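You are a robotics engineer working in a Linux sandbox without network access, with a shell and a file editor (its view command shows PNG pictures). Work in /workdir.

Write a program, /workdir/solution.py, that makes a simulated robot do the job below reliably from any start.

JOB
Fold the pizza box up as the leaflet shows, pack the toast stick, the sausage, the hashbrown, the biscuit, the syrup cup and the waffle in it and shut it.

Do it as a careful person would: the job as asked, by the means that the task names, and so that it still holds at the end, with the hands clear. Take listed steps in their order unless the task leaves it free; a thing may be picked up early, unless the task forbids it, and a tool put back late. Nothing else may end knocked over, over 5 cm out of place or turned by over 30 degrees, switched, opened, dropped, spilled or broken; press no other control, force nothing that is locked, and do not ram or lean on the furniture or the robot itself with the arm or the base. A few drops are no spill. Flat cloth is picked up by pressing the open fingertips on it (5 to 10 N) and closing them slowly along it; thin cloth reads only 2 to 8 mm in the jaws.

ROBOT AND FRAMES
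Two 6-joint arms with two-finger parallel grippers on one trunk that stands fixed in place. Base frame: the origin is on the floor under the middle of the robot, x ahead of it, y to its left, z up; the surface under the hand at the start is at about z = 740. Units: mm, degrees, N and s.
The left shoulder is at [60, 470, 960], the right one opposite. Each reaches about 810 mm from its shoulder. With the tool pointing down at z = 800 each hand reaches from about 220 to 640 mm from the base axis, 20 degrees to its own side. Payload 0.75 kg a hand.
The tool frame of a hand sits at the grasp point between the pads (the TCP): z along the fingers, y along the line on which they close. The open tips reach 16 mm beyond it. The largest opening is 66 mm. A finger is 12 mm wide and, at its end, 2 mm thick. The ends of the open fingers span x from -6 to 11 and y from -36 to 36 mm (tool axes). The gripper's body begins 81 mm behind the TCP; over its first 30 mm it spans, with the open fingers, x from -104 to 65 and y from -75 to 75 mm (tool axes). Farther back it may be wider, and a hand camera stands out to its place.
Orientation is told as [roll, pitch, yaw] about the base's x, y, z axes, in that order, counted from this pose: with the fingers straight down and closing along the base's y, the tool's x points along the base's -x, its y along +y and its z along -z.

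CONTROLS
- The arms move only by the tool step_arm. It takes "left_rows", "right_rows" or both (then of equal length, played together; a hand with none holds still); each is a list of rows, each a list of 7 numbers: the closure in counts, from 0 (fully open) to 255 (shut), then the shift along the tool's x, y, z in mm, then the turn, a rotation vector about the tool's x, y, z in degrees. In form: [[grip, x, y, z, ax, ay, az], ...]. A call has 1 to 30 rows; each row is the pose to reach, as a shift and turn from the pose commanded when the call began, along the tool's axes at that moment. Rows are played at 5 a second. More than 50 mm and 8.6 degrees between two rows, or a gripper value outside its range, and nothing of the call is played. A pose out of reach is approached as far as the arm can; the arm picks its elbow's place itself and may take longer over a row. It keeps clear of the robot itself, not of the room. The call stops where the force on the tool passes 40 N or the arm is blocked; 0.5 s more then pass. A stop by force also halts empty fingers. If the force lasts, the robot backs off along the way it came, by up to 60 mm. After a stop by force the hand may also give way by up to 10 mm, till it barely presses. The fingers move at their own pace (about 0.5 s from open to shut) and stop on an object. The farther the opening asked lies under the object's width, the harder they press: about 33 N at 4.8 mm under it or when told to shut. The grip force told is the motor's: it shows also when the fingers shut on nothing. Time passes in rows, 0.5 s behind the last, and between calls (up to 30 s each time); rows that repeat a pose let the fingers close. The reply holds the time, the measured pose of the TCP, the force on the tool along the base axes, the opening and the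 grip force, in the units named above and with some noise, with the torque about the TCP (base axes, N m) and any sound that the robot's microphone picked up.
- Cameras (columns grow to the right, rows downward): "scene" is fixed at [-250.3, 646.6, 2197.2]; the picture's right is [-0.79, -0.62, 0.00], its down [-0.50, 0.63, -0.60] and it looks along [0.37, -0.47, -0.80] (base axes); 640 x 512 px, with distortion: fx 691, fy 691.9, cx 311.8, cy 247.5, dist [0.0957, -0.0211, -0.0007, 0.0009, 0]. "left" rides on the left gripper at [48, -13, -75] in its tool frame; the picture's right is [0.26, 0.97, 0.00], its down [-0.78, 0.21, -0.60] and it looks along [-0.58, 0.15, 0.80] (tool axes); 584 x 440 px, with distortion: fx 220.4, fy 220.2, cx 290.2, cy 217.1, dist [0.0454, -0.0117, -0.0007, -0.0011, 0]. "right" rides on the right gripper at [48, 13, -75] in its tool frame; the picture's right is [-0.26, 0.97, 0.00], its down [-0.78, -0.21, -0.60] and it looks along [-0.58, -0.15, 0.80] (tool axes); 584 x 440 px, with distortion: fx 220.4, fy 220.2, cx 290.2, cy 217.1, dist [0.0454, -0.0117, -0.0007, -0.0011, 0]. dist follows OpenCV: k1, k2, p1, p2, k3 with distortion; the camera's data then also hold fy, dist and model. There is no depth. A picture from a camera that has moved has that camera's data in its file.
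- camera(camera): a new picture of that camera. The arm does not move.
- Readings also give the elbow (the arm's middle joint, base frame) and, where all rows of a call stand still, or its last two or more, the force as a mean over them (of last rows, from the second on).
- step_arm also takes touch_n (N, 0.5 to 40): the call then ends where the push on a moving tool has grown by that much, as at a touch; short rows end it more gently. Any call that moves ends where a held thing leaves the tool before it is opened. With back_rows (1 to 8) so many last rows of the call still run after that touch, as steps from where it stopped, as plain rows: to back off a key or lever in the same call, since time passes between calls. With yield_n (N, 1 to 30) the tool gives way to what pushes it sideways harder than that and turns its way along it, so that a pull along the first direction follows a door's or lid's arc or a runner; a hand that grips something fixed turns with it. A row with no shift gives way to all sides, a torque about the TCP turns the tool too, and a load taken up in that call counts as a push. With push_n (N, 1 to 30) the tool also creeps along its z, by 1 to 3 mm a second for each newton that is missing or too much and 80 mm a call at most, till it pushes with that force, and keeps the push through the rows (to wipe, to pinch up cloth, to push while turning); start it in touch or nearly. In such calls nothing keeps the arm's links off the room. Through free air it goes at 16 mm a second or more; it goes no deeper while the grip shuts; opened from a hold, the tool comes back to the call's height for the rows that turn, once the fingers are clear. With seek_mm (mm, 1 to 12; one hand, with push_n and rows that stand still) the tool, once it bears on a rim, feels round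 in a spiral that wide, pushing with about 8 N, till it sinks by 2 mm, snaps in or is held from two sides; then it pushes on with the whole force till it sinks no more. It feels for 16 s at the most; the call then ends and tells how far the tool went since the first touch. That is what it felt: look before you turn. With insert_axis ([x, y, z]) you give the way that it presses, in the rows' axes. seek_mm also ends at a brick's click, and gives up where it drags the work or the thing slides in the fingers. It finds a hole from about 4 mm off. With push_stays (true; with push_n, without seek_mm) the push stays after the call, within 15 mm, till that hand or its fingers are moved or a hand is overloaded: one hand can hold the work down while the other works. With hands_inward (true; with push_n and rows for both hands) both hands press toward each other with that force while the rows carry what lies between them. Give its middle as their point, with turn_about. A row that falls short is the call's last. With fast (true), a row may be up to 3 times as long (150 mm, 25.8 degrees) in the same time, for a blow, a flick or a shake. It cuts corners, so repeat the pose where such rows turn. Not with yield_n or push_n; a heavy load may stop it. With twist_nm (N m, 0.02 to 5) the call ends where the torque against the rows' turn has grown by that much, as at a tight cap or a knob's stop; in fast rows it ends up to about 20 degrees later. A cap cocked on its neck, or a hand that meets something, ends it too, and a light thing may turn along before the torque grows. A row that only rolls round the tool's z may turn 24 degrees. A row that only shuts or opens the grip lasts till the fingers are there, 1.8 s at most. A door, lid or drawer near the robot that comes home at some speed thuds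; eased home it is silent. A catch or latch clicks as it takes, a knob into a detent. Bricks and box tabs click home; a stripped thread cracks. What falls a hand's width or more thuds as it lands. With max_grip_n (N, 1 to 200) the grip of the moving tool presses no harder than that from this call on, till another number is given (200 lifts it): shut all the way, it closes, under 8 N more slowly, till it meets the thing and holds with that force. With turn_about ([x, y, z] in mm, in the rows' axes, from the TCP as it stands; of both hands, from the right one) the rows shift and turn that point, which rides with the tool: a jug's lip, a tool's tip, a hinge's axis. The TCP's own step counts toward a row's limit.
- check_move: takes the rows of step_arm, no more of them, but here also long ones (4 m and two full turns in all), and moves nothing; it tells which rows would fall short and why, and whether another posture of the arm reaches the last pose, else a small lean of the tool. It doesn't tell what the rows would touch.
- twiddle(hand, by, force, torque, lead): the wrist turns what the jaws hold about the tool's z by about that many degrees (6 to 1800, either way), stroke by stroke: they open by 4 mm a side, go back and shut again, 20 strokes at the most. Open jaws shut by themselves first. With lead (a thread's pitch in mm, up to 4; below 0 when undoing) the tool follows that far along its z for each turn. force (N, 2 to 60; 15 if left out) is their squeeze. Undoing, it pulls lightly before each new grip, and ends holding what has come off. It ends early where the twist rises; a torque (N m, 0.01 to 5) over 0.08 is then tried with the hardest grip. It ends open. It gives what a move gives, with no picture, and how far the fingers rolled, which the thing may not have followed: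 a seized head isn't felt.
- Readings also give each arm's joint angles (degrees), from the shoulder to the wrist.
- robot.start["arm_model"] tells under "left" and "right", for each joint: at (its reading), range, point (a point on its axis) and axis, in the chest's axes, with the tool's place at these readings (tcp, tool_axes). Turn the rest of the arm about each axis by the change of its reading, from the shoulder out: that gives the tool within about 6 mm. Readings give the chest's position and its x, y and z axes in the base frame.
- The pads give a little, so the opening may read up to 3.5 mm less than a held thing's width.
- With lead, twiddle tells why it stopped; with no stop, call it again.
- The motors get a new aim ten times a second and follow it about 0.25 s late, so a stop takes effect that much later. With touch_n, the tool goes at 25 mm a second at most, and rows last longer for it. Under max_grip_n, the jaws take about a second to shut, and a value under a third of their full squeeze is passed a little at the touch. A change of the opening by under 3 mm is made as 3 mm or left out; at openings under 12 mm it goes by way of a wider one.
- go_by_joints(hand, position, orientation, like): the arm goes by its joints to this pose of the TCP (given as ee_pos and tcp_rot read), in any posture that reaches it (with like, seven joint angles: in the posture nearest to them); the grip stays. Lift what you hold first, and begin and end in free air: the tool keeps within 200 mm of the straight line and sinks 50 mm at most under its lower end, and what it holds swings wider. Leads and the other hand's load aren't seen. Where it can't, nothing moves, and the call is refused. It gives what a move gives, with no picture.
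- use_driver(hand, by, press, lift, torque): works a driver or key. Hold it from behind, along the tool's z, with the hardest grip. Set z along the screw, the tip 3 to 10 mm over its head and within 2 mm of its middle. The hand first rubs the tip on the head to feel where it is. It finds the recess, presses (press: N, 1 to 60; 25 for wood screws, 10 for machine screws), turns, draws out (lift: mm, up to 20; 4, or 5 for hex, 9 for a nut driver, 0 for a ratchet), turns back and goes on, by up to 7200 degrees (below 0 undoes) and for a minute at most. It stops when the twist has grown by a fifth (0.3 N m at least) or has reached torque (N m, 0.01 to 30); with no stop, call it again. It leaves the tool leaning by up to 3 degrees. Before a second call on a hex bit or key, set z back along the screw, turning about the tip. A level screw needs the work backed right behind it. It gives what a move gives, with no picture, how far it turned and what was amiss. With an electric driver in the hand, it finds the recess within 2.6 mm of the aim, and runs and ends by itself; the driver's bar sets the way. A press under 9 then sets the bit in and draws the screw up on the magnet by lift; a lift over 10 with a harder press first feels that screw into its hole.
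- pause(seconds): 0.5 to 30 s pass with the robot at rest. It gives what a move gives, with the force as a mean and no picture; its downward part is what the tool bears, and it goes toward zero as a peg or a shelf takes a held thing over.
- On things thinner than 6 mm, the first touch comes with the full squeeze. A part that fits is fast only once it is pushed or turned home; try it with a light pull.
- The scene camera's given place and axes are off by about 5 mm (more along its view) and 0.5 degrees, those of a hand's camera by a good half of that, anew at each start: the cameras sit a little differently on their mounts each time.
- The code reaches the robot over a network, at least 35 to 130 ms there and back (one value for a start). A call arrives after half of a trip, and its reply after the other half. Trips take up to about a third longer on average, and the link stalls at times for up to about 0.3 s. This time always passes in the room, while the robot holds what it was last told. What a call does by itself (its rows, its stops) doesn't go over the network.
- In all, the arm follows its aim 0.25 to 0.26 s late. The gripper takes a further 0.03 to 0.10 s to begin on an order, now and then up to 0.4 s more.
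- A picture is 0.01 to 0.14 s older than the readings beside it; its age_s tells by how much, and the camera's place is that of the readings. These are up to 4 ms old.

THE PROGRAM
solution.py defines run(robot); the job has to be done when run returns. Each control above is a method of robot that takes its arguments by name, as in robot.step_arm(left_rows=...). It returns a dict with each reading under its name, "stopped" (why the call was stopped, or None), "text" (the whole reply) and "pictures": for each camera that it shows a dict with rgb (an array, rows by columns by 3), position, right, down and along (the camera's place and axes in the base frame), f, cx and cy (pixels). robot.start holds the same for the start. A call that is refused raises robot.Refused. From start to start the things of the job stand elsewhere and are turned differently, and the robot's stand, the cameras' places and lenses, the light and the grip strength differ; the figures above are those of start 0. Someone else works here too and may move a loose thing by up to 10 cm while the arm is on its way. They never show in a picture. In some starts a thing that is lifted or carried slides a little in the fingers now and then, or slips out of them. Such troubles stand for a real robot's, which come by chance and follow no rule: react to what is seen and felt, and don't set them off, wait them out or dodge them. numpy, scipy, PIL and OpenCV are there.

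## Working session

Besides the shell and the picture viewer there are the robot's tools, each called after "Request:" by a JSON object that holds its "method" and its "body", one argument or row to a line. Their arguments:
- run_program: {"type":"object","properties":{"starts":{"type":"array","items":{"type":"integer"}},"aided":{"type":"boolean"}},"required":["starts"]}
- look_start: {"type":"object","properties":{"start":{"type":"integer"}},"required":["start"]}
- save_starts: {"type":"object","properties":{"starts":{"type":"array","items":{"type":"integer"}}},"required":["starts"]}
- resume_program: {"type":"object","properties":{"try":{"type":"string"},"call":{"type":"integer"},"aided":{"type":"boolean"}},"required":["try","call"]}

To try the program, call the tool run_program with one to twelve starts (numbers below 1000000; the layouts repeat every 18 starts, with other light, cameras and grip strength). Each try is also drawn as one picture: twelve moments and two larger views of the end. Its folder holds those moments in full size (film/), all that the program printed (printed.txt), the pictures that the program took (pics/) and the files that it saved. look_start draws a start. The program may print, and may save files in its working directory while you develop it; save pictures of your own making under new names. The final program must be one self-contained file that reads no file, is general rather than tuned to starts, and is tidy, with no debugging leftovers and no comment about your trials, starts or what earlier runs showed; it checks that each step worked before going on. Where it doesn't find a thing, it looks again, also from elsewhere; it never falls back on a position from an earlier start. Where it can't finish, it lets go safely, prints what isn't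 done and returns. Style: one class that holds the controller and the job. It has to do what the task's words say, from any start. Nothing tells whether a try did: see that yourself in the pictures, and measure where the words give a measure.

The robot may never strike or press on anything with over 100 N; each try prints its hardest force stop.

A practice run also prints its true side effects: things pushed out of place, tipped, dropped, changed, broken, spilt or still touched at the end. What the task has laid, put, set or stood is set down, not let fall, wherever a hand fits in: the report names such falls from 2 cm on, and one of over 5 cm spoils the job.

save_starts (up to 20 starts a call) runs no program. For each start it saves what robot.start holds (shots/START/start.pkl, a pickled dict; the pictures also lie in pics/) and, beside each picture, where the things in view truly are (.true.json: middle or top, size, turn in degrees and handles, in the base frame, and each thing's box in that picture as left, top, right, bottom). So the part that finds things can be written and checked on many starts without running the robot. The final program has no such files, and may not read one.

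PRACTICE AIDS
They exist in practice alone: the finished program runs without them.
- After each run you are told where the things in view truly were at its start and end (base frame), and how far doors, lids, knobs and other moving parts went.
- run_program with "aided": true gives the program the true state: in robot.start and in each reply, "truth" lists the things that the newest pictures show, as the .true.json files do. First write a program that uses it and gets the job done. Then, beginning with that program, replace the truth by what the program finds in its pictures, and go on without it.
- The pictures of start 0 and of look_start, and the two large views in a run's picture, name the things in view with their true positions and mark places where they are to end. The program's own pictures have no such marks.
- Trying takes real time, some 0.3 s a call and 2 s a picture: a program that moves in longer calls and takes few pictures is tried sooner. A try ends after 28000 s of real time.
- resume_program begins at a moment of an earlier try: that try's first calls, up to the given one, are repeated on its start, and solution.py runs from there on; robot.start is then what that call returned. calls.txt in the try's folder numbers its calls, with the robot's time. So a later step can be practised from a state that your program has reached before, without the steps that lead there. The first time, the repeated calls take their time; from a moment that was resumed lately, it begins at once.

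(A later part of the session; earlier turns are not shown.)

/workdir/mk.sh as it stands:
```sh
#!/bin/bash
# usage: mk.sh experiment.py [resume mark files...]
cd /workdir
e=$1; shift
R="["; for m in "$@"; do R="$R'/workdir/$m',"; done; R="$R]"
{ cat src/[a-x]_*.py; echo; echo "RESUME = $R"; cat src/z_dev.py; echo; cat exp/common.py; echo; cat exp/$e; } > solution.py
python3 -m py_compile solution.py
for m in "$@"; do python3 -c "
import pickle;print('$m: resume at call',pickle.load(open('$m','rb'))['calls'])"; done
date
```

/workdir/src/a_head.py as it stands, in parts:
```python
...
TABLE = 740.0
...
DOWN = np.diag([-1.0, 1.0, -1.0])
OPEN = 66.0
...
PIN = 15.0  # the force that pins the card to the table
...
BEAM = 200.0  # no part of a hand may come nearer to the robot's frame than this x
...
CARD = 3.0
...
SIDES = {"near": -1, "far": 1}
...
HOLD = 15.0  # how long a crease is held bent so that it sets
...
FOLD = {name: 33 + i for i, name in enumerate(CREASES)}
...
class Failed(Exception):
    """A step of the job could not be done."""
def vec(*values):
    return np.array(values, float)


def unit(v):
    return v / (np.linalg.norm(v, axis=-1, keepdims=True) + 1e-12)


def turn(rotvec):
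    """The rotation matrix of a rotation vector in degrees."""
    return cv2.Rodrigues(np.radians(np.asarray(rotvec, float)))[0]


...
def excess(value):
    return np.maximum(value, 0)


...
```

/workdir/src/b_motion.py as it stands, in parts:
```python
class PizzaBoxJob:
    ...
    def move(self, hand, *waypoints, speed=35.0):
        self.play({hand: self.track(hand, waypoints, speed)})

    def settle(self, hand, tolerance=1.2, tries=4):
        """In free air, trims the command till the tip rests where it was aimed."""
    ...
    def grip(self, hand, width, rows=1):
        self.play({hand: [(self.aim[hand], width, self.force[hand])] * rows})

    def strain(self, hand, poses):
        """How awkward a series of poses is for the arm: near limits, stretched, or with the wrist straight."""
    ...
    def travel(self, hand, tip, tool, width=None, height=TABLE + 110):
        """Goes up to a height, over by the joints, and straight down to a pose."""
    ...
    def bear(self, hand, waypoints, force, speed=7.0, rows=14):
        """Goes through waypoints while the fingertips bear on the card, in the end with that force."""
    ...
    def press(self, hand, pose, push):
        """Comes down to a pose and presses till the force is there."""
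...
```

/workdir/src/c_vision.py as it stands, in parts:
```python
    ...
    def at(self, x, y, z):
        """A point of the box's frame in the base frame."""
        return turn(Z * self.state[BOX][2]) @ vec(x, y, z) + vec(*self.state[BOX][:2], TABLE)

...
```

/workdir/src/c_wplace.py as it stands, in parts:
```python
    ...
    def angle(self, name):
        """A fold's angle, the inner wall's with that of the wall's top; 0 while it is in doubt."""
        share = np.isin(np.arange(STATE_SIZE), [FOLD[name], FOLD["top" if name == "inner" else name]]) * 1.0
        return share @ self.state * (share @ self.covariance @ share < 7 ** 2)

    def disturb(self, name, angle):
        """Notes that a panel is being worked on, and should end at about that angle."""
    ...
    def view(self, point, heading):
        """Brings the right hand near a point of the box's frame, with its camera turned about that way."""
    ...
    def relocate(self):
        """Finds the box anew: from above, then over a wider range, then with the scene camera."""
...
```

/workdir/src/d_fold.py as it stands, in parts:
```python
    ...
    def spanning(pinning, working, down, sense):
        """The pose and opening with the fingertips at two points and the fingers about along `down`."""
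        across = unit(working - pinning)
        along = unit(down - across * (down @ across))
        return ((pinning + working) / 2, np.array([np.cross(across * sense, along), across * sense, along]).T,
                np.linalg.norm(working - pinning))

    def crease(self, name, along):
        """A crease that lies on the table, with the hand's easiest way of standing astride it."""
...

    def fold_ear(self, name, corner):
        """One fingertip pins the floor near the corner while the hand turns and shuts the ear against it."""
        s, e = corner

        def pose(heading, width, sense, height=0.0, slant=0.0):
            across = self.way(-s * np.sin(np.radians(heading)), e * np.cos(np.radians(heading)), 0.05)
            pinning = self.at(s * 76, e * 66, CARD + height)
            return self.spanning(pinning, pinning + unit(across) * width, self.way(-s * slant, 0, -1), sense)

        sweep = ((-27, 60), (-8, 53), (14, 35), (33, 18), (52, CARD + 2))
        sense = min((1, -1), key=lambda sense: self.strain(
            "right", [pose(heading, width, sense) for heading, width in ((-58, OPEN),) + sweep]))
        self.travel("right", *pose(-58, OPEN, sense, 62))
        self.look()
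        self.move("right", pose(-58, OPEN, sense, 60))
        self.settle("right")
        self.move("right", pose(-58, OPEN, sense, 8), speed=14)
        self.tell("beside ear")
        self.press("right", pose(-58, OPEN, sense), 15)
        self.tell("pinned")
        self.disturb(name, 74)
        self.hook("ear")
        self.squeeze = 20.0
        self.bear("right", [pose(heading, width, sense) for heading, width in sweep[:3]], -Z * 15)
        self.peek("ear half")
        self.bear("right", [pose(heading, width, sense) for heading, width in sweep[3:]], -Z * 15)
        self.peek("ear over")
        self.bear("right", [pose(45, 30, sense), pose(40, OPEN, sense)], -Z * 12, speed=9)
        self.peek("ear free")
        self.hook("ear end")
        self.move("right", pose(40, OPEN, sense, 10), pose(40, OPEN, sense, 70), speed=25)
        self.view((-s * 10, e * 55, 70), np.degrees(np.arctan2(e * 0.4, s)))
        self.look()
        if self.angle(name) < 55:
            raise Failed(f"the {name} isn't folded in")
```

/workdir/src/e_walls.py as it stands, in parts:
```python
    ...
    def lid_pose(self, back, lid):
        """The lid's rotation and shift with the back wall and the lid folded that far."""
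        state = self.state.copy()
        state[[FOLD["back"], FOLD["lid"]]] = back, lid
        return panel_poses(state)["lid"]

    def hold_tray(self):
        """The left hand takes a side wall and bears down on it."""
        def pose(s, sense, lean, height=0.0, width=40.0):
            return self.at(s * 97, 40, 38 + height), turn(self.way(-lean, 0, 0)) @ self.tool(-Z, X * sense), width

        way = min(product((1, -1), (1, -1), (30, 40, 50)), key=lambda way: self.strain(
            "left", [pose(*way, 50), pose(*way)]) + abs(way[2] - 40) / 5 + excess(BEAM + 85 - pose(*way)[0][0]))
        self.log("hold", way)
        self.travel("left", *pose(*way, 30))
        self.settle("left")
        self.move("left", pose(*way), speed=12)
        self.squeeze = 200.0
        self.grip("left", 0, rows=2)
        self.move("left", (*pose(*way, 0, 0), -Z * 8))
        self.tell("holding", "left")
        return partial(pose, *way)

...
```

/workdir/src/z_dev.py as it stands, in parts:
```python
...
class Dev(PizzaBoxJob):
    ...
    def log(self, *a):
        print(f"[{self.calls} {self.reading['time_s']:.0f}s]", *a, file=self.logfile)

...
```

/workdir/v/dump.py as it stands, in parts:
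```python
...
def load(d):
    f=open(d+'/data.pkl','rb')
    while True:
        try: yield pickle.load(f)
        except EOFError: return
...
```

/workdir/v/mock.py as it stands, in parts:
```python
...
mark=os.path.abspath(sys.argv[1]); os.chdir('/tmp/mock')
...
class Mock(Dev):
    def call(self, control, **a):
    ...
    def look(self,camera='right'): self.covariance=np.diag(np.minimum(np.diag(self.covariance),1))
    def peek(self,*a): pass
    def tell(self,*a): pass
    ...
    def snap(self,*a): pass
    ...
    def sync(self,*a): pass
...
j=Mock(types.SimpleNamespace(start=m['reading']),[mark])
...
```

```bash
cd /workdir; cat src/c_vision.py src/z_dev.py exp/common.py exp/e17.py exp/e13.py
```

```text
    # ------------------------------------------------------------------ seeing

    def shoot(self, name):
        """A new picture, with the joint angles and the mount of the camera that took it."""
        picture = dict(self.call("camera", camera=name)["pictures"][name], name=name)
        if name in HANDS:
            tip, tool = self.read_pose(name)
            picture["joints"] = self.read_joints(name)
            picture["mount"] = ((picture["position"] - tip) @ tool, tool.T @ camera_axes(picture))
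            picture["opening"] = self.reading[name + "_width"]
        return picture

    def camera_pose(self, picture, state=None):
        """The camera's true place and axes."""
        state = self.state if state is None else state
        name = picture["name"]
        if name == "scene":
            return picture["position"] + state[SCENE][:3], turn(state[SCENE][3:]) @ camera_axes(picture)
        tip, tool = forward(name, picture["joints"] + state[JOINTS[name]])
        tool = turn(state[WOBBLE][3:]) @ tool @ turn(state[MOUNT[name]])
        place, axes = picture["mount"]
        return tip + state[WOBBLE][:3] + tool @ (place + self.camera_shift[name]), tool @ axes

    def project(self, picture, points, state=None):
        place, axes = self.camera_pose(picture, state)
        return pixels(picture, (points - place) @ axes)

    def sight_fingers(self, pictures):
        """Finds how a hand's camera sits, from the edges of the open fingers in its pictures."""
        lines = []
        for s in (-1, 1):
            lines += [((2.5, 33 * s, 0), (-3.5, 33 * s, 0), Z), ((-5.6, 33 * s, -4.7), (-9.6, 33 * s, -57.7), -X),
                      ((6.05, 37.6 * s, -4.7), (10.9, 46.9 * s, -27.7), Y * s)]
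        points = np.concatenate([np.linspace(a, b, 8) for a, b, _ in lines])
        ways = np.repeat([unit(vec(*b) - vec(*a)) for a, b, _ in lines], 8, 0)
        outs = np.repeat([out for _, _, out in lines], 8, 0)
        first = pictures[0]
        red = np.mean([cv2.GaussianBlur(p["rgb"][..., 0].astype(np.float32), (0, 0), 0.7) for p in pictures], 0)
        place, axes = first["mount"]
        shift = vec(0, 0, -1.7)

        def seen(offset, at=points):
            return pixels(first, (at - place - offset) @ axes)

        for span in (18, 10, 5, 3):
            spot = seen(shift)
            normal = unit(seen(shift, points + ways) - spot)[:, ::-1] * [-1, 1]
            normal *= np.sign(((seen(shift, points + outs) - spot) * normal).sum(1))[:, None]
            steps = np.arange(-span - 2, span + 2.01, 0.25)
            line = sample(red, spot[:, None] + steps[:, None] * normal[:, None])
            rise = (line[:, 12:-4] - line[:, 4:-12]) / (line[:, :-16] + 30)
            found = rise.max(1) > 0.25
            target = spot + steps[8:-8][rise.argmax(1), None] * normal
            for _ in range(5):
                miss = ((target - seen(shift)) * normal).sum(1)
                slope = np.stack([((seen(shift + d) - seen(shift)) * normal).sum(1) for d in np.eye(3)], 1)
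                weight = found / (1 + (miss / max(0.5, span / 5)) ** 2)
                shift = shift + np.linalg.solve(slope.T @ (slope * weight[:, None]) + np.eye(3) / 50,
                                                slope.T @ (weight * miss) - shift / 50)
        self.camera_shift[first["name"]] = shift

    def top_view(self, picture, height, corner, size, scale):
        """The picture as seen from straight above at that height; rows run along x, columns along y."""
        x, y = np.meshgrid(*(corner[i] + np.arange(0, size[i], scale) for i in (0, 1)), indexing="ij")
        place, axes = self.camera_pose(picture)
        points = (np.stack([x, y, np.full_like(x, height)], -1) - place) @ axes
        spot = pixels(picture, points).astype(np.float32)
        spot[np.hypot(points[..., 0], points[..., 1]) > 1.8 * points[..., 2]] = -9
        return cv2.remap(picture["rgb"], spot[..., 0], spot[..., 1], cv2.INTER_LINEAR)

    def find_blank(self, picture):
        """Finds the flat blank anywhere on the table; tells how well it matches, from 0 to 1."""
        corner, scale, half = vec(-250, -1150), 5.0, 72
        view = self.top_view(picture, TABLE + CARD, corner, (1400, 2100), scale).astype(np.float32)
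        warmth = np.log((view[..., 0] + 8) / (view[..., 2] + 8))
        card = ((warmth < 0.42) & (view[..., 2] > 85)).astype(np.float32)
        wood = ((warmth > 0.55) & (view[..., 0] > 60)).astype(np.float32)
        middle = vec(0, -90, 0)
        best = (-1,)
        for yaw in range(-180, 180, 3):
            shape = np.zeros((2 * half + 1,) * 2, np.uint8)
            for *_, outline in PANELS.values():
                points = (np.c_[outline, np.zeros(len(outline))] - middle) @ turn(Z * yaw).T / scale + half
                cv2.fillPoly(shape, [np.round(points[:, 1::-1]).astype(np.int32)], 1)
            rim = cv2.dilate(shape, np.ones((7, 7))) - shape
            score = cv2.matchTemplate(card - wood, np.float32(shape / shape.sum() - 0.5 * rim / rim.sum()),
                                      cv2.TM_CCORR) / 1.5
            row, column = np.unravel_index(score.argmax(), score.shape)
            best = max(best, (score.max(), yaw, row, column))
        score, yaw, row, column = best
        self.state[BOX] = [*(corner + (vec(row, column) + half) * scale - (turn(Z * yaw) @ middle)[:2]), yaw]
        self.forget(BOX, [15, 15, 3])
        return score

    def map_table(self, pictures):
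        """Maps how far each place lies from the table's rim and from the things that stand on it."""
        views = [self.top_view(picture, TABLE, MAP_CORNER, MAP_SIZE, MAP_STEP) for picture in pictures]
        blank = np.zeros(views[0].shape[:2], np.uint8)
        for *_, outline in PANELS.values():
            corners = np.array([self.at(x, y, 0)[:2] for x, y in outline])
            cv2.fillPoly(blank, [np.int32((corners - MAP_CORNER)[:, ::-1] / MAP_STEP + 0.5)], 1)
        around = cv2.dilate(blank, np.ones((21, 21))) > blank
        table = cv2.dilate(blank, np.ones((5, 5)))
        for view in views:
            red, green, blue = cv2.split(cv2.GaussianBlur(view.astype(np.float32), (0, 0), 0.7) + 8)
            hue, warm = np.log(red / green), np.log(red / blue) > 0.42
            table |= (warm & (red > 0.6 * np.median(red[around & warm]))
                      & (np.abs(hue - np.median(hue[around & warm])) < 0.17))
        parts = cv2.connectedComponents(cv2.morphologyEx(table, cv2.MORPH_OPEN, np.ones((7, 7))))[1]
        table = parts == np.median(parts[blank > 0])
        unseen = cv2.dilate(np.uint8(~views[0].any(-1)), np.ones((5, 5))) > 0
        free = table | unseen & (depth_map(table) > -70)
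        free[:int(np.median(table[:, blank.any(0)].argmax(0))) + 6] = True
        self.room, self.support = depth_map(free), depth_map(table)

    def forget(self, where, spread):
        """Widens the doubt about a part of the state."""
        index = np.atleast_1d(np.arange(STATE_SIZE)[where])
        self.covariance[index, index] += np.square(spread)

    def edge_points(self, state, local):
        poses = panel_poses(state)
        points = np.zeros_like(local)
        for name, (rotation, shift) in poses.items():
            mine = EDGE_PANEL == name
            points[mine] = local[mine] @ rotation.T + shift
        return points

    @staticmethod
    def hidden(eye, points, state):
        """Which of the box's edge points lie behind another of its panels."""
        covered = np.zeros(len(points), bool)
        for name, (rotation, shift) in panel_poses(state).items():
            a, b = (eye - shift) @ rotation - Z * CARD / 2, (points - shift) @ rotation - Z * CARD / 2
            crosses = (a[2] * b[:, 2] < 0) & (np.abs(b[:, 2]) > CARD / 2 + 0.5) & (EDGE_PANEL != name)
            outline = np.float32(PANELS[name][3])
            for i in np.flatnonzero(crosses & ~covered):
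                hit = a + (b[i] - a) * a[2] / (a[2] - b[i, 2])
                covered[i] = cv2.pointPolygonTest(outline, (hit[0], hit[1]), True) > -3
        return covered

    @staticmethod
    def tints(picture):
        """The picture's blue, in which card is bright, and its warmth, in which wood is."""
        rgb = cv2.GaussianBlur(picture["rgb"].astype(np.float32), (0, 0), 0.7)
        return rgb[..., 2], np.log((rgb[..., 0] + 8) / (rgb[..., 2] + 8))

    def search(self, picture, panels, step):
        """The state with the box moved, by some steps of that many mm, to where its outline best parts card from wood."""
        blue, warmth = self.tints(picture)
        card, wood = (warmth < 0.42) & (blue > 55), warmth > 0.55
        eye, axes = self.camera_pose(picture)
        points = self.edge_points(self.state, EDGE_PLACE + Z * CARD / 2)
        out = self.edge_points(self.state, EDGE_PLACE + Z * CARD / 2 + EDGE_OUT) - points
        pick = np.flatnonzero(~self.hidden(eye, points, self.state) & np.isin(EDGE_PANEL, panels))[::2]
        ray = unit(points - eye)
        out = unit(out - ray * (out * ray).sum(1, keepdims=True))
        margin = (0.7 * step + 2 * np.linalg.norm(points - eye, axis=1) / picture["f"])[:, None]
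        steps = np.arange(-10, 11)
        shifts = np.stack(np.meshgrid(steps, steps, [0]), -1).reshape(-1, 1, 3)
        middle, best = self.at(0, 0, 0), (-np.inf,)
        for yaw in np.arange(-8, 9) * 0.35 * step:
            spots = []
            for side in (-1, 1):
                moved = ((points + side * margin * out)[pick] - middle) @ turn(Z * yaw).T + middle + shifts * step
                ahead = (moved - eye) @ axes
                spot = np.round(pixels(picture, ahead)).astype(int)
                inside = np.all((spot >= 0) & (spot < card.shape[::-1]), -1) & in_view(ahead)
                spots.append((spot[..., 1] * inside, spot[..., 0] * inside))
            score = ((card[spots[0]] & wood[spots[1]]).sum(1) - 0.5 * (wood[spots[0]] & inside).sum(1)
                     - 0.5 * np.linalg.norm(shifts[:, 0], axis=1) - 1.5 * abs(yaw) / step)
            best = max(best, (score.max(), *shifts[score.argmax(), 0, :2] * step, yaw))
        state = self.state.copy()
        state[BOX] += best[1:]
        return state

    def fit_edges(self, picture, state, prior, panels):
        """Fits the state, from a guess, to the cut edges of these panels."""
        blue, warmth = self.tints(picture)
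        trust = np.linalg.inv(self.covariance)
        loose = np.diag(self.covariance) > 1e-4
        for limit in (24, 14, 8, 5, 3, 3):
            eye, axes = self.camera_pose(picture, state)
            floor = self.edge_points(state, EDGE_PLACE)
            up = self.edge_points(state, EDGE_PLACE + Z) - floor
            local = EDGE_PLACE + np.outer(((eye - floor) * up).sum(1) > 0, Z * CARD)

            def seen(state, at=local):
                return self.project(picture, self.edge_points(state, at), state)

            spot = seen(state)
            normal = unit(seen(state, local + EDGE_WAY) - spot)[:, ::-1] * [-1, 1]
            normal *= np.sign(((seen(state, local + EDGE_OUT) - spot) * normal).sum(1))[:, None]
            slope = np.zeros((len(spot), STATE_SIZE))
            slope[:, loose] = np.stack([((seen(state + d) - spot) * normal).sum(1) / 0.01
                                        for d in np.eye(STATE_SIZE)[loose] * 0.01], 1)
            points = self.edge_points(state, local)
            visible = (np.isin(EDGE_PANEL, panels) & in_view((points - eye) @ axes) & ~self.hidden(eye, points, state)
                       & np.all((spot > 4) & (spot < vec(*blue.shape[::-1]) - 5), 1))
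            doubt = np.sqrt(np.einsum("ij,jk,ik->i", slope, self.covariance, slope))
            span = np.minimum(limit, 3 + 3 * doubt)[:, None]
            steps = np.arange(-limit - 4, limit + 4.01, 0.5)
            where = spot[:, None] + steps[:, None] * normal[:, None]
            b, w = sample(blue, where), sample(warmth, where)
            steps = steps[8:-8]
            fall = b[:, 6:-10] - b[:, 10:-6]
            card_ends = (w[:, 2:-14] < 0.42) & (b[:, 2:-14] > 55) & (np.maximum(w[:, 13:-3], w[:, 16:]) > w[:, 2:-14] + 0.25)
            score = fall * card_ends * (np.abs(steps) <= span) * (1 - 0.3 * (steps / span) ** 2)
            k, i = score[:, 1:-1].argmax(1) + 1, np.arange(len(spot))
            before, peak, after = fall[i, k - 1], fall[i, k], fall[i, k + 1]
            usable = visible & (score[i, k] > 12) & (peak >= before) & (peak >= after)
            miss = steps[k] + 0.25 * (before - after) / np.minimum(before - 2 * peak + after, -1e-6)
            step = np.zeros(STATE_SIZE)
            for round_ in range(6):
                noise = max(0.5, limit / (3 + 1.5 * round_))
                weight = usable * 0.2 / noise ** 2 / (1 + ((miss - slope @ step) / noise) ** 2) ** 2
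                posterior = np.linalg.inv(slope.T @ (slope * weight[:, None]) + trust)
                step = posterior @ (slope.T @ (weight * miss) - trust @ (state - prior))
            state = state + step
        wrong = visible & (w[:, :6].min(1) > 0.55) & (b[:, :6].min(1) > 15)
        return Fit(state, (posterior + posterior.T) / 2, (usable & (np.abs(miss - slope @ step) < 1.2)).sum(), wrong.sum())

    def observe(self, picture):
        """Corrects the state by a picture of the box, trying several guesses where the doubt is wide."""
        self.state[WOBBLE] = 0
        self.covariance[WOBBLE, :] = self.covariance[:, WOBBLE] = 0
        self.forget(WOBBLE, [0.7, 0.7, 0.7, 0.2, 0.2, 0.2])
        doubt = np.sqrt(np.diag(self.covariance))
        unsure = [name for name in CREASES if doubt[FOLD[name]] > 10]
        panels = [name for name in PANELS if not any(name in family(other) for other in unsure)]
        guesses = [self.state] + [self.search(picture, panels, step)
                                  for step, least in ((3.5, 1), (11.0, 10)) if doubt[BOX][2] > least]

        def best_of(fits):
            return max(fits, key=lambda fit: fit.right - fit.wrong)

        best = best_of(self.fit_edges(picture, guess, self.state, panels) for guess in guesses)
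        for name in unsure:
            panels += [name] + [other for other in family(name) if other not in unsure]
            guesses = np.tile([best.state, self.state], (5, 1, 1))
            guesses[1:, :, FOLD[name]] = [[0], [35], [65], [90]]
            best = best_of(self.fit_edges(picture, guess, prior, panels) for guess, prior in guesses)
        self.seen(picture, best)
        if best.right < 16 + 3 * best.wrong:
            raise Failed("the box isn't where it was")
        self.state, self.covariance = best.state, best.covariance

    # ------------------------------------------------------------------ the box's frame

    def at(self, x, y, z):
        """A point of the box's frame in the base frame."""
        return turn(Z * self.state[BOX][2]) @ vec(x, y, z) + vec(*self.state[BOX][:2], TABLE)

    def way(self, x, y, z):
        return turn(Z * self.state[BOX][2]) @ vec(x, y, z)

    def local(self, point):
        return (point - self.at(0, 0, 0)) @ turn(Z * self.state[BOX][2])

    def tool(self, along, closing):
        """Tool axes with the fingers along one direction of the box's frame, closing along another."""
        z = unit(self.way(*along))
        x = unit(np.cross(self.way(*closing), z))
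        return np.array([x, np.cross(z, x), z]).T


import pickle, traceback, time
PEEK = True
np.set_printoptions(suppress=True, precision=1, linewidth=220)
NAMES = {"pizza box front wall": "front", "pizza box wall top": "top", "pizza box inner wall": "inner",
         "pizza box back wall": "back", "pizza box lid": "lid", "pizza box lid flap": "flap"}
for a_, b_ in (("left", "far"), ("right", "near")):
    NAMES.update({f"pizza box {a_} side": b_, f"pizza box {a_} front ear": b_ + " front ear",
                  f"pizza box {a_} back ear": b_ + " back ear", f"pizza box {a_} lid wing": b_ + " wing"})
SHORT = {n: "".join(w[0] for w in n.split()).upper() if " " in n else n for n in CREASES}


def overlay(job, picture, path):
    im = picture["rgb"].copy()
    k = 2
    im = cv2.resize(im, None, fx=k, fy=k, interpolation=cv2.INTER_CUBIC)
    eye, axes = job.camera_pose(picture)
    pts = job.edge_points(job.state, EDGE_PLACE + Z * 1.5)
    ah = (pts - eye) @ axes
    ok = (np.hypot(ah[:, 0], ah[:, 1]) < 1.9 * ah[:, 2]) & ~job.hidden(eye, pts, job.state)
    for u in job.project(picture, pts)[ok]:
        if np.abs(u).max() < 2000:
            cv2.circle(im, tuple(np.round((u + .5) * k - .5).astype(int)), 1, (255, 0, 0), -1)
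    cv2.imwrite(path, im[..., ::-1])


class Dev(PizzaBoxJob):
    def __init__(self, robot, resume=None):
        super().__init__(robot)
        self.calls, self.truth, self.shots = 0, {}, 0
        if resume:
            marks = [pickle.load(open(path, "rb")) for path in resume]
            self.__dict__.update(min(marks, key=lambda m: abs(m["reading"]["time_s"] - robot.start.get("time_s", 0))
                                     + np.abs(vec(*m["reading"]["right_ee_pos"]) - robot.start.get("right_ee_pos", 0)).sum()))
            self.reading = robot.start if "left_ee_pos" in robot.start else self.reading
        self.robot = robot
        self.take_truth(robot.start)
        self.logfile = open("log.txt", "w", buffering=1)

    def take_truth(self, reply):
        for t in reply.get("truth", []):
            self.truth[t["name"]] = dict(t, call=self.calls)

    def log(self, *a):
        print(f"[{self.calls} {self.reading['time_s']:.0f}s]", *a, file=self.logfile)

    def call(self, control, **arguments):
        reply = super().call(control, **arguments)
        self.calls += 1
        self.take_truth(reply)
        if control == "step_arm":
            self.datafile = getattr(self, "datafile", None) or open("data.pkl", "wb")
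            pickle.dump(({k: v for k, v in reply.items() if k.startswith(("left", "right", "time"))}, arguments, dict(self.command),
                         dict(self.aim), dict(self.force), dict(self.trend), self.state[:12].copy()), self.datafile); self.datafile.flush()
        extra = [l for l in reply["text"].split("\n") if not l.startswith(("left", "right", "chest", "time", "taken", "stops so far"))]
        if extra:
            self.log("NOTE", extra)
        return reply

    def shoot(self, name):
        picture = super().shoot(name)
        self.shots += 1
        self.last_picture = picture
        pickle.dump((picture, self.state.copy(), self.covariance.copy(), self.camera_shift, dict(self.truth), self.calls),
                    open(f"shot{self.calls:04d}.pkl", "wb"))
        return picture

    def mark(self, name):
        d = {k: v for k, v in self.__dict__.items() if k not in ("robot", "logfile", "datafile", "send", "hook", "last_picture", "outside_")}
        pickle.dump(d, open(f"mark_{name}.pkl", "wb"))
        self.log("MARK", name, "call", self.calls)

    def hook(self, *a):
        pass

    def angles(self):
        return {NAMES[n]: t["now"] for n, t in self.truth.items() if n in NAMES and t["call"] == self.calls}

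    def true_box(self):
        t = self.truth["pizza box"]
        return vec(*t["centre"][:2], wrap(t["yaw"] - 180))

    def tell(self, label, hand="right"):
        p, r = self.pose(hand)
        t = self.truth.get("pizza box")
        self.log(label, "tip", self.local(p), "err", self.local(p) - self.local(forward(hand, self.aim[hand])[0]),
                 "w", self.reading[hand + "_width"], "gf", self.reading[hand + "_gripper_force"],
                 "F", vec(*self.reading[hand + "_contact_force"]) @ turn(Z * self.state[BOX][2]),
                 "box", t and (*map(int, t["centre"]), int(wrap(t["yaw"] - 180)), t["tilt"]),
                 " ".join(f"{SHORT[n]}={a:.0f}" for n, a in self.angles().items() if abs(a) > 0.7))

    def peek(self, label, camera="right"):
        if PEEK and not self.angles():
            self.snap(camera, label.replace(" ", "_"))
        self.tell(label)

    def sync(self, camera="scene"):
        """dev: take box pose and folds from the truth"""
        if camera: self.shoot(camera)
        a = self.angles()
        for n, v in a.items():
            self.state[FOLD[n]] = v
        s = self.state.copy(); s[BOX] = self.true_box()
        self.state[BOX] = s[BOX] + vec(0, -3, -0.6)
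        self.log("sync", self.state[BOX], {SHORT[n]: round(v) for n, v in a.items() if abs(v) > 1})

    def observe(self, picture, *a, **k):
        if getattr(self, "cheat", False):
            for n, t in self.truth.items():
                if n in NAMES:
                    i = FOLD[NAMES[n]]
                    self.state[i] = t["now"]; self.covariance[i, :] = self.covariance[:, i] = 0; self.covariance[i, i] = 0.5
        return super().observe(picture, *a, **k)

    def seen(self, picture, fit):
        keep, self.state = self.state, fit.state
        overlay(self, picture, f"ov_{self.calls:04d}_look.png")
        sd = np.sqrt(np.diag(fit.covariance))
        self.log("look", picture["name"], f"{fit.right}/{fit.wrong}", "d", self.state[BOX] - self.true_box() if self.truth else self.state[BOX],
                 " ".join(f"{SHORT[n]}={self.state[FOLD[n]]:.0f}~{sd[FOLD[n]]:.0f}/{self.angles().get(n, np.nan):.0f}" for n in CREASES
                          if sd[FOLD[n]] > 5 or np.sqrt(self.covariance[FOLD[n], FOLD[n]]) > 5 or abs(self.angles().get(n, self.state[FOLD[n]]) - self.state[FOLD[n]]) > 3))
        self.state = keep

    def snap(self, camera, name=None):
        picture = self.shoot(camera)
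        keep = self.state.copy()
        for n, a in self.angles().items():
            self.state[FOLD[n]] = a
        overlay(self, picture, f"ov_{self.calls:04d}_{name or camera}.png")
        self.state = keep
        return picture


def run(robot):
    job = Dev(robot, RESUME)
    try:
        experiment(job)
    except Exception:
        job.log(traceback.format_exc())
        print(traceback.format_exc()[-120:])
    job.mark("end")


def slow(j, every=1):
    """dev: log every few rows"""
    def send(batch, send=j.send):
        n = send(batch[:every])
        h = next(iter(batch[0]))
        p, r = j.pose(h); w = j.reading[h + "_width"]; t = j.truth["pizza box"]
        j.log("   row", j.local(p - r[:, 1] * w / 2), j.local(p + r[:, 1] * w / 2), "w", w, "cmd %.1f" % batch[n - 1][h][2], "gf", j.reading[h + "_gripper_force"],
              "F", vec(*j.reading[h + "_contact_force"]) @ turn(Z * j.state[BOX][2]), t["centre"], t["tilt"],
              " ".join(f"{SHORT[n]}={a:.0f}" for n, a in j.angles().items() if abs(a) > 0.7))
        return n
    j.send = send
def home(j):
    def turned(spot):
        a = spot(0, 1) - spot(0, 0)
        yaw = np.degrees(np.arctan2(-a[:, 0], a[:, 1])) % 360
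        return 3 * np.where(yaw > 270, 0, yaw) + 0.2 * np.linalg.norm(spot(0, -80) - [400, -400], axis=1)
    j.relocate()
    for k in range(5):
        if -40 < wrap(j.state[BOX][2]) < 40: break
        goal, wall, _ = j.best_place([turned])
        j.shift(wall, goal); j.relocate(); j.tell("shifted")

def experiment(j):
    j.sync("right"); j.cheat = True
    home(j)
    j.make_room(j.front_cost)
    for side in SIDES:
        j.shift(side, j.state[BOX].copy())
    j.relocate(); j.tell("ready")
    j.park("right")
    j.survey_left()
    j.mark("ready")
    def hook(name, outside=None, pushing=None):
        if name == "up":
            j.snap("scene"); j.mark("up"); return
        if name == "pinched":
            j.snap("left", "pinched"); j.snap("scene"); return
        j.snap("right", "pushed"); j.snap("scene"); j.mark("pushed")
        def top(): return j.angles().get("top", 0)
        def tips(): return [j.local(p)[1:] for p in j.fingertips("left", 1)]
        j.squeeze = 200.0
        pose = outside(103, 32, 48, 22)[:2]
        for push in (10, 14, 18, 22, 26, 30, 32, 32, 32, 32, 32):
            try:
                j.move("left", (*pose, 0, j.way(0, -4, -push)), speed=1); j.grip("left", 0, rows=5)
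            except Failed as e:
                j.log(e); break
            j.tell(f"press {push} {tips()}", "left")
            if top() > 87: break
        j.snap("left", "seated"); j.snap("right", "seated"); j.snap("scene")
        j.move("left", (*pose, 0, j.way(0, -3, -3)), speed=1); j.tell("eased", "left")
        j.move("right", pushing(80, 20), speed=4); j.tell("right back")
        j.move("right", pushing(30, 60), speed=14); j.tell("right off")
        j.move("left", outside(108, 32, 48, 45), speed=4); j.tell("loose", "left")
        j.move("left", outside(135, 75, 45, 50), speed=12); j.tell("left off", "left")
    j.hook = hook
    j.fold_front()
    j.park("left"); j.relocate(); j.snap('scene'); j.tell("latched")
def experiment(j):
    j.get_ready()
    j.fold_sides()
    def hook(name):
        if name == "ear" and not hasattr(j, "slowed"):
            j.slowed = True; slow(j, 2)
        if name == "ear end": j.__dict__.pop("send", None)
    j.hook = hook
    j.fold_ears()
    j.bend_inner_wall()
    j.fold_wings()
```

```bash
cd /workdir; cat v/mock.py; cat v/lib.py; cat v/ov.py; cat v/film.py
```

```text
"""Dry run of solution.py: ideal arms, no pictures. usage: mock.py mark.pkl [seed]"""
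import sys,os,types,pickle,random
os.makedirs('/tmp/mock',exist_ok=True)
mark=os.path.abspath(sys.argv[1]); os.chdir('/tmp/mock')
random.seed(int(sys.argv[2]) if len(sys.argv)>2 else 0)
exec(open('/workdir/solution.py').read())
class Mock(Dev):
    def call(self, control, **a):
        r=dict(self.reading,stopped=None,text=''); self.calls+=1
        for h in HANDS:
            if control=='step_arm' and h+'_rows' in a:
                rows=a[h+'_rows']; assert 1<=len(rows)<=30
                r['time_s']+=0.2*len(rows)+0.5
                q=self.aim[h]-self.state[JOINTS[h]]; tip,tool=forward(h,q)
                r[h+'_ee_pos']=list(tip-tool@TIP); r[h+'_tcp_rot']=list(to_rpy(tool)); r[h+'_joint angles']=list(np.insert(q,2,0))
                r[h+'_contact_force']=list(-self.force[h])
                w=OPEN*(1-rows[-1][0]/255)
                r[h+'_width']=min(OPEN,max(w+(9 if 28<w<58 and random.random()<0.9 else 0),2.5))
        if control=='pause': r['time_s']+=a['seconds']
        self.reading=r; return r
    def look(self,camera='right'): self.covariance=np.diag(np.minimum(np.diag(self.covariance),1))
    def peek(self,*a): pass
    def tell(self,*a): pass
    def angles(self): return {}
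    def snap(self,*a): pass
    def get_ready(self): pass
    def sync(self,*a): pass
    def survey_left(self): pass
m=pickle.load(open(mark,'rb'))
j=Mock(types.SimpleNamespace(start=m['reading']),[mark])
try: experiment(j)
except Exception: print(traceback.format_exc()[-900:])
print('calls',j.calls,'time',round(j.reading['time_s']))
import glob,pickle,sys,json,types
exec(''.join(open(f).read()+'\n' for f in sorted(glob.glob('/workdir/src/[a-x]_*.py'))))
np.set_printoptions(suppress=True, precision=2, linewidth=200)
def job_of(start):
    return PizzaBoxJob(types.SimpleNamespace(start=start))
def shot(run, k=0):
    f=sorted(glob.glob(f'/workdir/runs/{run}/shot*.pkl'))[k] if isinstance(k,int) else f'/workdir/runs/{run}/shot{k}.pkl'
    pic,state,cov,shift,truth,calls=pickle.load(open(f,'rb'))
    j=job_of({}); j.state,j.covariance,j.camera_shift=state,cov,shift
    return j,pic,truth
def truth_of(k):
    d=json.load(open(glob.glob(f'/workdir/shots/{k}/pics/*scene.true.json')[0]))
    return {t['name']:t for t in (d if isinstance(d,list) else d['things'])}
"""ov.py run shot... : pictures with the estimated (red) and the true-angle (green) outline"""
exec(open('/workdir/v/lib.py').read())
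exec(open('/workdir/src/z_dev.py').read().split('class Dev')[0])
ims=[]
for k in sys.argv[2:]:
    j,p,t=shot(sys.argv[1],k.zfill(4))
    if not j.camera_shift.get(p['name'],X).any(): j.camera_shift[p['name']]=vec(0,0,-1.7)
    overlay(j,p,'/tmp/o.png'); ims.append(cv2.resize(cv2.imread('/tmp/o.png'),(760,572),interpolation=cv2.INTER_AREA))
while len(ims)%2 and len(ims)>1: ims.append(ims[0]*0)
cv2.imwrite('/workdir/v/a.png',np.vstack([np.hstack(ims[k:k+2]) for k in range(0,len(ims),2)]))
import sys,glob,cv2,numpy as np
# usage: film.py run-prefix  -> v/a.png from overlays or film frames; args: files substrings
d=sorted(glob.glob('/workdir/runs/'+(sys.argv[1] if sys.argv[1]!='.' else '')+'*'))[-1]
fs=[]
for k in sys.argv[2:]:
    fs+=sorted(glob.glob(f'{d}/*{k}*.png')+glob.glob(f'{d}/film/*{k}*.png')+glob.glob(f'{d}/pics/*{k}*.png'))
print(fs)
ims=[cv2.resize(cv2.imread(f),(720,545)) for f in fs]
while len(ims)%2 and len(ims)>1: ims.append(ims[0]*0)
cv2.imwrite('/workdir/v/a.png',np.vstack([np.hstack(ims[k:k+2]) for k in range(0,len(ims),2)]))
```

```bash
cd /workdir; python3 - <<'E'
import pickle,glob
for f in sorted(glob.glob('runs/062_start12/shot*.pkl')):
    pic,state,cov,shift,truth,calls=pickle.load(open(f,'rb'))
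    print(calls,pic['name'],{n.replace('pizza box ',''):(t.get('now'),t['call']) for n,t in truth.items() if 'back' in n or n.endswith('lid')})
print(truth['pizza box back wall']); print(truth['pizza box right back ear'])
E
python3 v/film.py 062 0658 0666 0670 0682
```

```text
629 right {'right back ear': (71.7, 629), 'lid': (0.0, 523), 'back wall': (-0.3, 629), 'left back ear': (73.7, 629)}
631 right {'right back ear': (71.7, 631), 'lid': (0.0, 523), 'back wall': (-0.3, 631), 'left back ear': (73.7, 631)}
632 scene {'right back ear': (71.7, 632), 'lid': (0.0, 523), 'back wall': (-0.3, 632), 'left back ear': (73.7, 632)}
645 scene {'right back ear': (71.7, 645), 'lid': (-0.0, 645), 'back wall': (-0.0, 638), 'left back ear': (73.7, 638)}
658 scene {'right back ear': (73.0, 658), 'lid': (24.1, 658), 'back wall': (-0.9, 656), 'left back ear': (74.2, 655)}
666 scene {'right back ear': (86.7, 666), 'lid': (90.3, 666), 'back wall': (-0.9, 656), 'left back ear': (74.2, 655)}
670 left {'right back ear': (78.1, 668), 'lid': (78.2, 670), 'back wall': (3.7, 668), 'left back ear': (75.2, 668)}
671 scene {'right back ear': (78.1, 668), 'lid': (78.1, 671), 'back wall': (3.7, 668), 'left back ear': (75.2, 668)}
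682 left {'right back ear': (87.1, 682), 'lid': (93.3, 682), 'back wall': (9.9, 682), 'left back ear': (91.4, 682)}
683 scene {'right back ear': (87.1, 683), 'lid': (93.3, 683), 'back wall': (9.9, 683), 'left back ear': (91.4, 683)}
692 left {'right back ear': (78.2, 692), 'lid': (83.2, 692), 'back wall': (8.3, 688), 'left back ear': (75.2, 692)}
693 scene {'right back ear': (78.2, 693), 'lid': (83.2, 693), 'back wall': (8.3, 688), 'left back ear': (75.2, 693)}
{'name': 'pizza box back wall', 'centre': [281.0, -133.0, 760.0], 'moves': 'turns', 'axis': [-0.97, 0.23, 0.0], 'pivot': [287.0, -108.0, 754.0], 'now': 8.3, 'shut_open': [90.0, 0.0], 'call': 688}
{'name': 'pizza box right back ear', 'centre': [217.0, -87.0, 792.0], 'handles': [[237.0, -97.0, 788.0]], 'moves': 'turns', 'axis': [0.04, 0.11, 0.99], 'pivot': [191.0, -74.0, 792.0], 'now': 78.2, 'shut_open': [90.0, 0.0], 'call': 693}
['/workdir/runs/062_start12/ov_0658_scene.png', '/workdir/runs/062_start12/ov_0666_scene.png', '/workdir/runs/062_start12/ov_0670_front.png', '/workdir/runs/062_start12/ov_0682_pressed.png']
```

View /workdir/v/a.png

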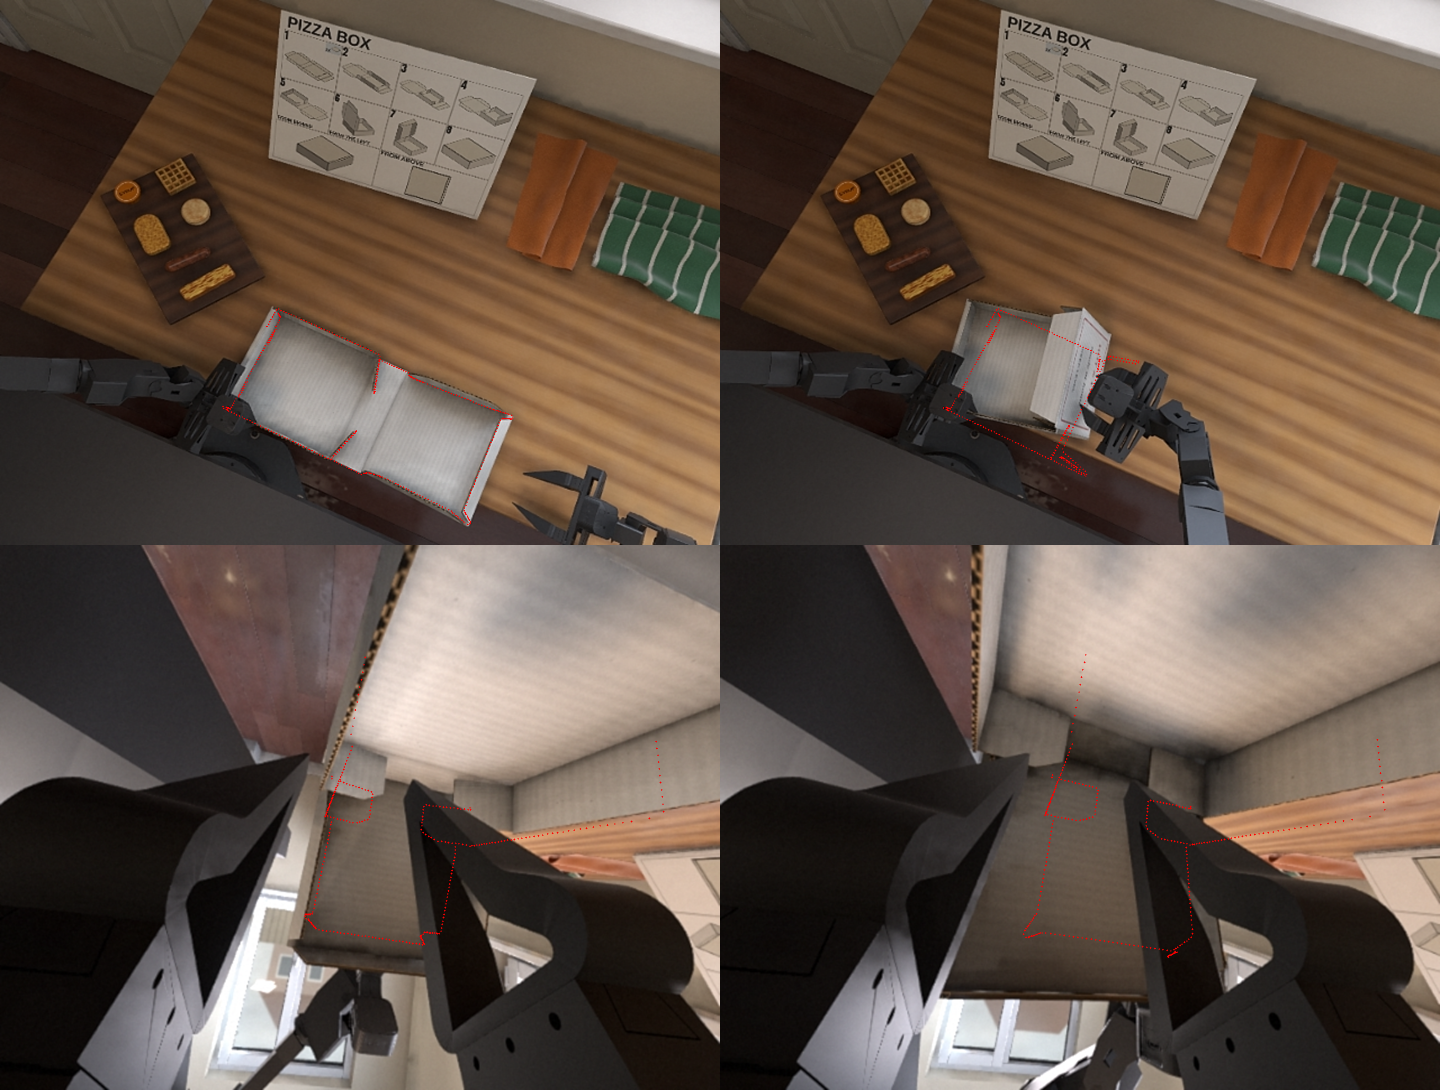

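```bash
cd /workdir; cp -r src src_old7; python3 - <<'E'
import re
s=open('src/d_fold.py').read()
i=s.index('    def fold_ear(self, name, corner):')
s=s[:i]+'''    def fold_ear(self, name, corner):
        """One fingertip pins the floor near the corner while the hand turns and shuts the ear against it.

        A back ear is bent a second time from farther inside: one that sticks out would stop the back wall.
        """
        s, e = corner

        def pose(y, heading, width, height=0.0):
            across = self.way(-s * np.sin(np.radians(heading)), e * np.cos(np.radians(heading)), 0.05)
            pinning = self.at(s * 76, e * y, CARD + height)
            return self.spanning(pinning, pinning + unit(across) * width, -Z, sense)

        first = [(66, *step) for step in ((-58, OPEN), (-27, 60), (-8, 53), (14, 35), (33, 18), (52, CARD + 2))]
        second = [(48, *step) for step in ((-12, OPEN), (0, 57), (9, 47), (22, 32), (38, 17), (64, CARD + 2))]
        sweeps = [first] * int(self.angle(name) < 62) + [second] * (e < 0)
        costs = {}
        for sense in (1, -1):
            costs[sense] = self.strain("right", [pose(*step) for sweep in sweeps for step in sweep])
        sense = min(costs, key=costs.get)
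        self.travel("right", *pose(*sweeps[0][0], 62))
        self.settle("right")
        self.squeeze = 20.0
        for sweep in sweeps:
            self.move("right", pose(*sweep[0], 7), speed=14)
            self.press("right", pose(*sweep[0]), PIN)
            self.disturb(name, 86)
            self.bear("right", [pose(*step) for step in sweep[1:]], -Z * PIN)
            self.peek("ear over")
            if sweep is sweeps[-1]:
                self.call("pause", seconds=HOLD)
            self.bear("right", [pose(*step) for step in sweep[-2:1:-1]] + [pose(sweep[0][0], -5, OPEN)], -Z * 10, speed=12)
            self.move("right", pose(sweep[0][0], -5, OPEN, 7), speed=5)
            self.peek("ear free")
        self.move("right", pose(sweep[0][0], -5, OPEN, 70), speed=25)
        self.view((-s * 10, e * 55, 70), np.degrees(np.arctan2(e * 0.4, s)))
        self.look()
        if self.angle(name) < (62 if e > 0 else 85):
            raise Failed(f"the {name} isn't folded in")
'''
open('src/d_fold.py','w').write(s)
s=open('src/e_walls.py').read()
i=s.index('    def hold_tray(self):')
s=s[:i]+'''    def pin_tray(self):
        """The left hand reaches over the front wall and presses both fingertips on the floor."""
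        def pose(sense, y, lean, yaw, height=0.0):
            return (self.at(0, y, CARD + 2 + height),
                    turn(Z * yaw) @ turn(self.way(-lean, 0, 0)) @ self.tool(-Z, X * sense), 40.0)

        way = min(product((1, -1), (10, 30), (25, 35), range(-40, 41, 10)), key=lambda way: self.strain(
            "left", [pose(*way, 70), pose(*way)]) + way[1] / 10 + abs(way[2] - 35) / 5 + abs(way[3]) / 10)
        self.log("pin tray", way)
        self.travel("left", *pose(*way, 12))
        self.settle("left")
        self.press("left", pose(*way), 18)
        return partial(pose, *way)

    def hold_front(self):
        """The left hand takes the top of the front wall."""
        def pose(sense, lean, slant, width, height=0.0):
            axes = turn(self.way(-lean, 0, 0)) @ turn(self.way(0, -slant, 0))
            return self.at(0, 98, 40 + height), axes @ self.tool(-Z, Y * sense), width

        way = min(product((1, -1), (0, 10), range(-40, 41, 10)), key=lambda way: self.strain(
            "left", [pose(*way, 0, 50), pose(*way, 0)]) + way[1] + abs(way[2]) / 10)
        self.log("hold front", way)
        self.travel("left", *pose(*way, 40, 30))
        self.settle("left")
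        self.move("left", pose(*way, 40), speed=12)
        self.squeeze = 200.0
        self.grip("left", 0, rows=2)
        return partial(pose, *way)

    def raise_back(self):
        """Takes a wing between the fingers and swings the back wall upright, so that it stays half raised."""
        def pose(s, sense, back, lid, width, height=0.0):
            rotation, shift = self.lid_pose(back, lid)
            return (rotation @ vec(s * 90.5, -225, 22 + height) + shift,
                    rotation @ turn(X * (25 + 0.3 * (back + lid))) @ turn(Y * -3 * s) @ turn(Z * 90 * sense) @ DOWN, width)

        swing = [(0, 0), (8, 6), (16, 11), (26, 14), (38, 16), (50, 18), (62, 20), (74, 22), (84, 23), (90, 24)]
        way = min(product((1, -1), (1, -1)), key=lambda way: self.strain(
            "right", [pose(*way, *angles, 0) for angles in swing]) + excess(BEAM + 85 - pose(*way, 0, 0, 0)[0][0]))
        self.log("wing", way, self.strain("right", [pose(*way, *angles, 0) for angles in swing]))
        pose = partial(pose, *way)
        self.travel("right", *pose(0, 0, 40, 45))
        self.settle("right")
        self.move("right", pose(0, 0, 40), speed=12)
        self.squeeze = 200.0
        self.grip("right", 0, rows=2)
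        self.snap("left")
        self.peek("wing held")
        for angles in swing[1:]:
            self.move("right", pose(*angles, 0), speed=8)
            self.peek(f"swing {angles}")
        self.snap("scene")
        self.snap("left")
        self.call("pause", seconds=HOLD)
        self.move("right", pose(75, 20, 0), pose(62, 15, 0), pose(50, 10, 0), speed=10)
        self.peek("lowered")
        self.grip("right", 30, rows=2)
        self.peek("let go")
        tip, tool, _ = pose(50, 10, 30)
        self.move("right", (tip - tool[:, 2] * 60, tool), speed=15)
        self.peek("lid free")

    def pushing(self, back, lid, along, lean, gap=0.0):
        """The right hand's pose with both fingertips on the lid's outer face, that far from its crease."""
        rotation, shift = self.lid_pose(back, lid)
        return (rotation @ vec(0, -157.2 - along, -3 - gap) + shift,
                turn(self.way(lean, 0, 0)) @ self.tool(-Z, -X), 50.0)
'''
open('src/e_walls.py','w').write(s)
E
cat > exp/e19.py <<'E'
def experiment(j):
    j.sync("right"); j.cheat = True
    j.relocate()
    for side, s in SIDES.items():
        try: j.fold_ear(f"{side} back ear", (s, -1))
        except Failed as e: j.log(e)
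        j.tell("ear done")
    j.relocate(); j.mark("ears")
    j.travel("right", j.at(0, -260, 150), DOWN)
    pose = j.pin_tray()
    j.raise_back()
    j.move("left", pose(8), speed=4); j.move("left", pose(75), speed=20)
    j.snap("scene"); j.snap("left"); j.tell("back raised"); j.mark("back")
    a = j.angles(); b, l = a.get("back", 45), a.get("lid", 10)
    j.state[FOLD["back"]], j.state[FOLD["lid"]] = b, l
    holding = j.hold_front()
    j.snap("left")
    j.travel("right", *j.pushing(b, l, 100, 75, 60), height=TABLE + 260)
    j.snap("scene"); j.snap("left")
    for step in [(b, l, 100, 75, 8), (62, 18, 95, 70), (72, 26, 95, 62), (82, 34, 95, 55), (88, 42, 95, 48)]:
        j.move("right", j.pushing(*step), speed=8); j.tell(f"push {step}")
    j.snap("scene")
    j.move("left", holding(40), speed=15); j.move("left", holding(40, 22), speed=10)
    tip, tool, _ = holding(40, 22)
    j.move("left", (tip + j.way(0, 80, 5), tool), speed=25); j.tell("left off")
    j.snap("left", "front")
    for step in [(88, 50, 95, 40), (88, 58, 95, 34), (88, 66, 95, 28), (88, 72, 95, 22), (88, 78, 95, 18), (89, 84, 95, 14), (90, 88, 95, 12)]:
        j.move("right", j.pushing(*step), speed=5); j.tell(f"push {step}")
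    j.press("right", j.pushing(90, 90, 95, 10), 6); j.tell("pressed")
    j.snap("left", "pressed"); j.snap("scene")
    j.call("pause", seconds=25); j.tell("held")
    for gap in (2, 5, 10, 20, 40, 80):
        j.move("right", j.pushing(90, 90, 95, 10, gap), speed=3); j.tell(f"released {gap}")
    j.call("pause", seconds=10); j.tell("rested")
    j.snap("left", "released"); j.snap("scene")
E
./mk.sh e19.py runs/061_start12/mark_end.pkl && python3 v/mock.py runs/061_start12/mark_end.pkl; cat /tmp/mock/log.txt | cut -c1-200 | tail -20
```

```text
runs/061_start12/mark_end.pkl: resume at call 628
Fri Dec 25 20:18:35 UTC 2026
calls 700 time 1542
[650 1395s] MARK ears call 650
[651 1398s] pin tray (1, 30, 35, 20)
[653 1405s] wing (1, -1) 24.49422972598969
[671 1451s] MARK back call 671
[671 1451s] hold front (-1, 0, 30)
```

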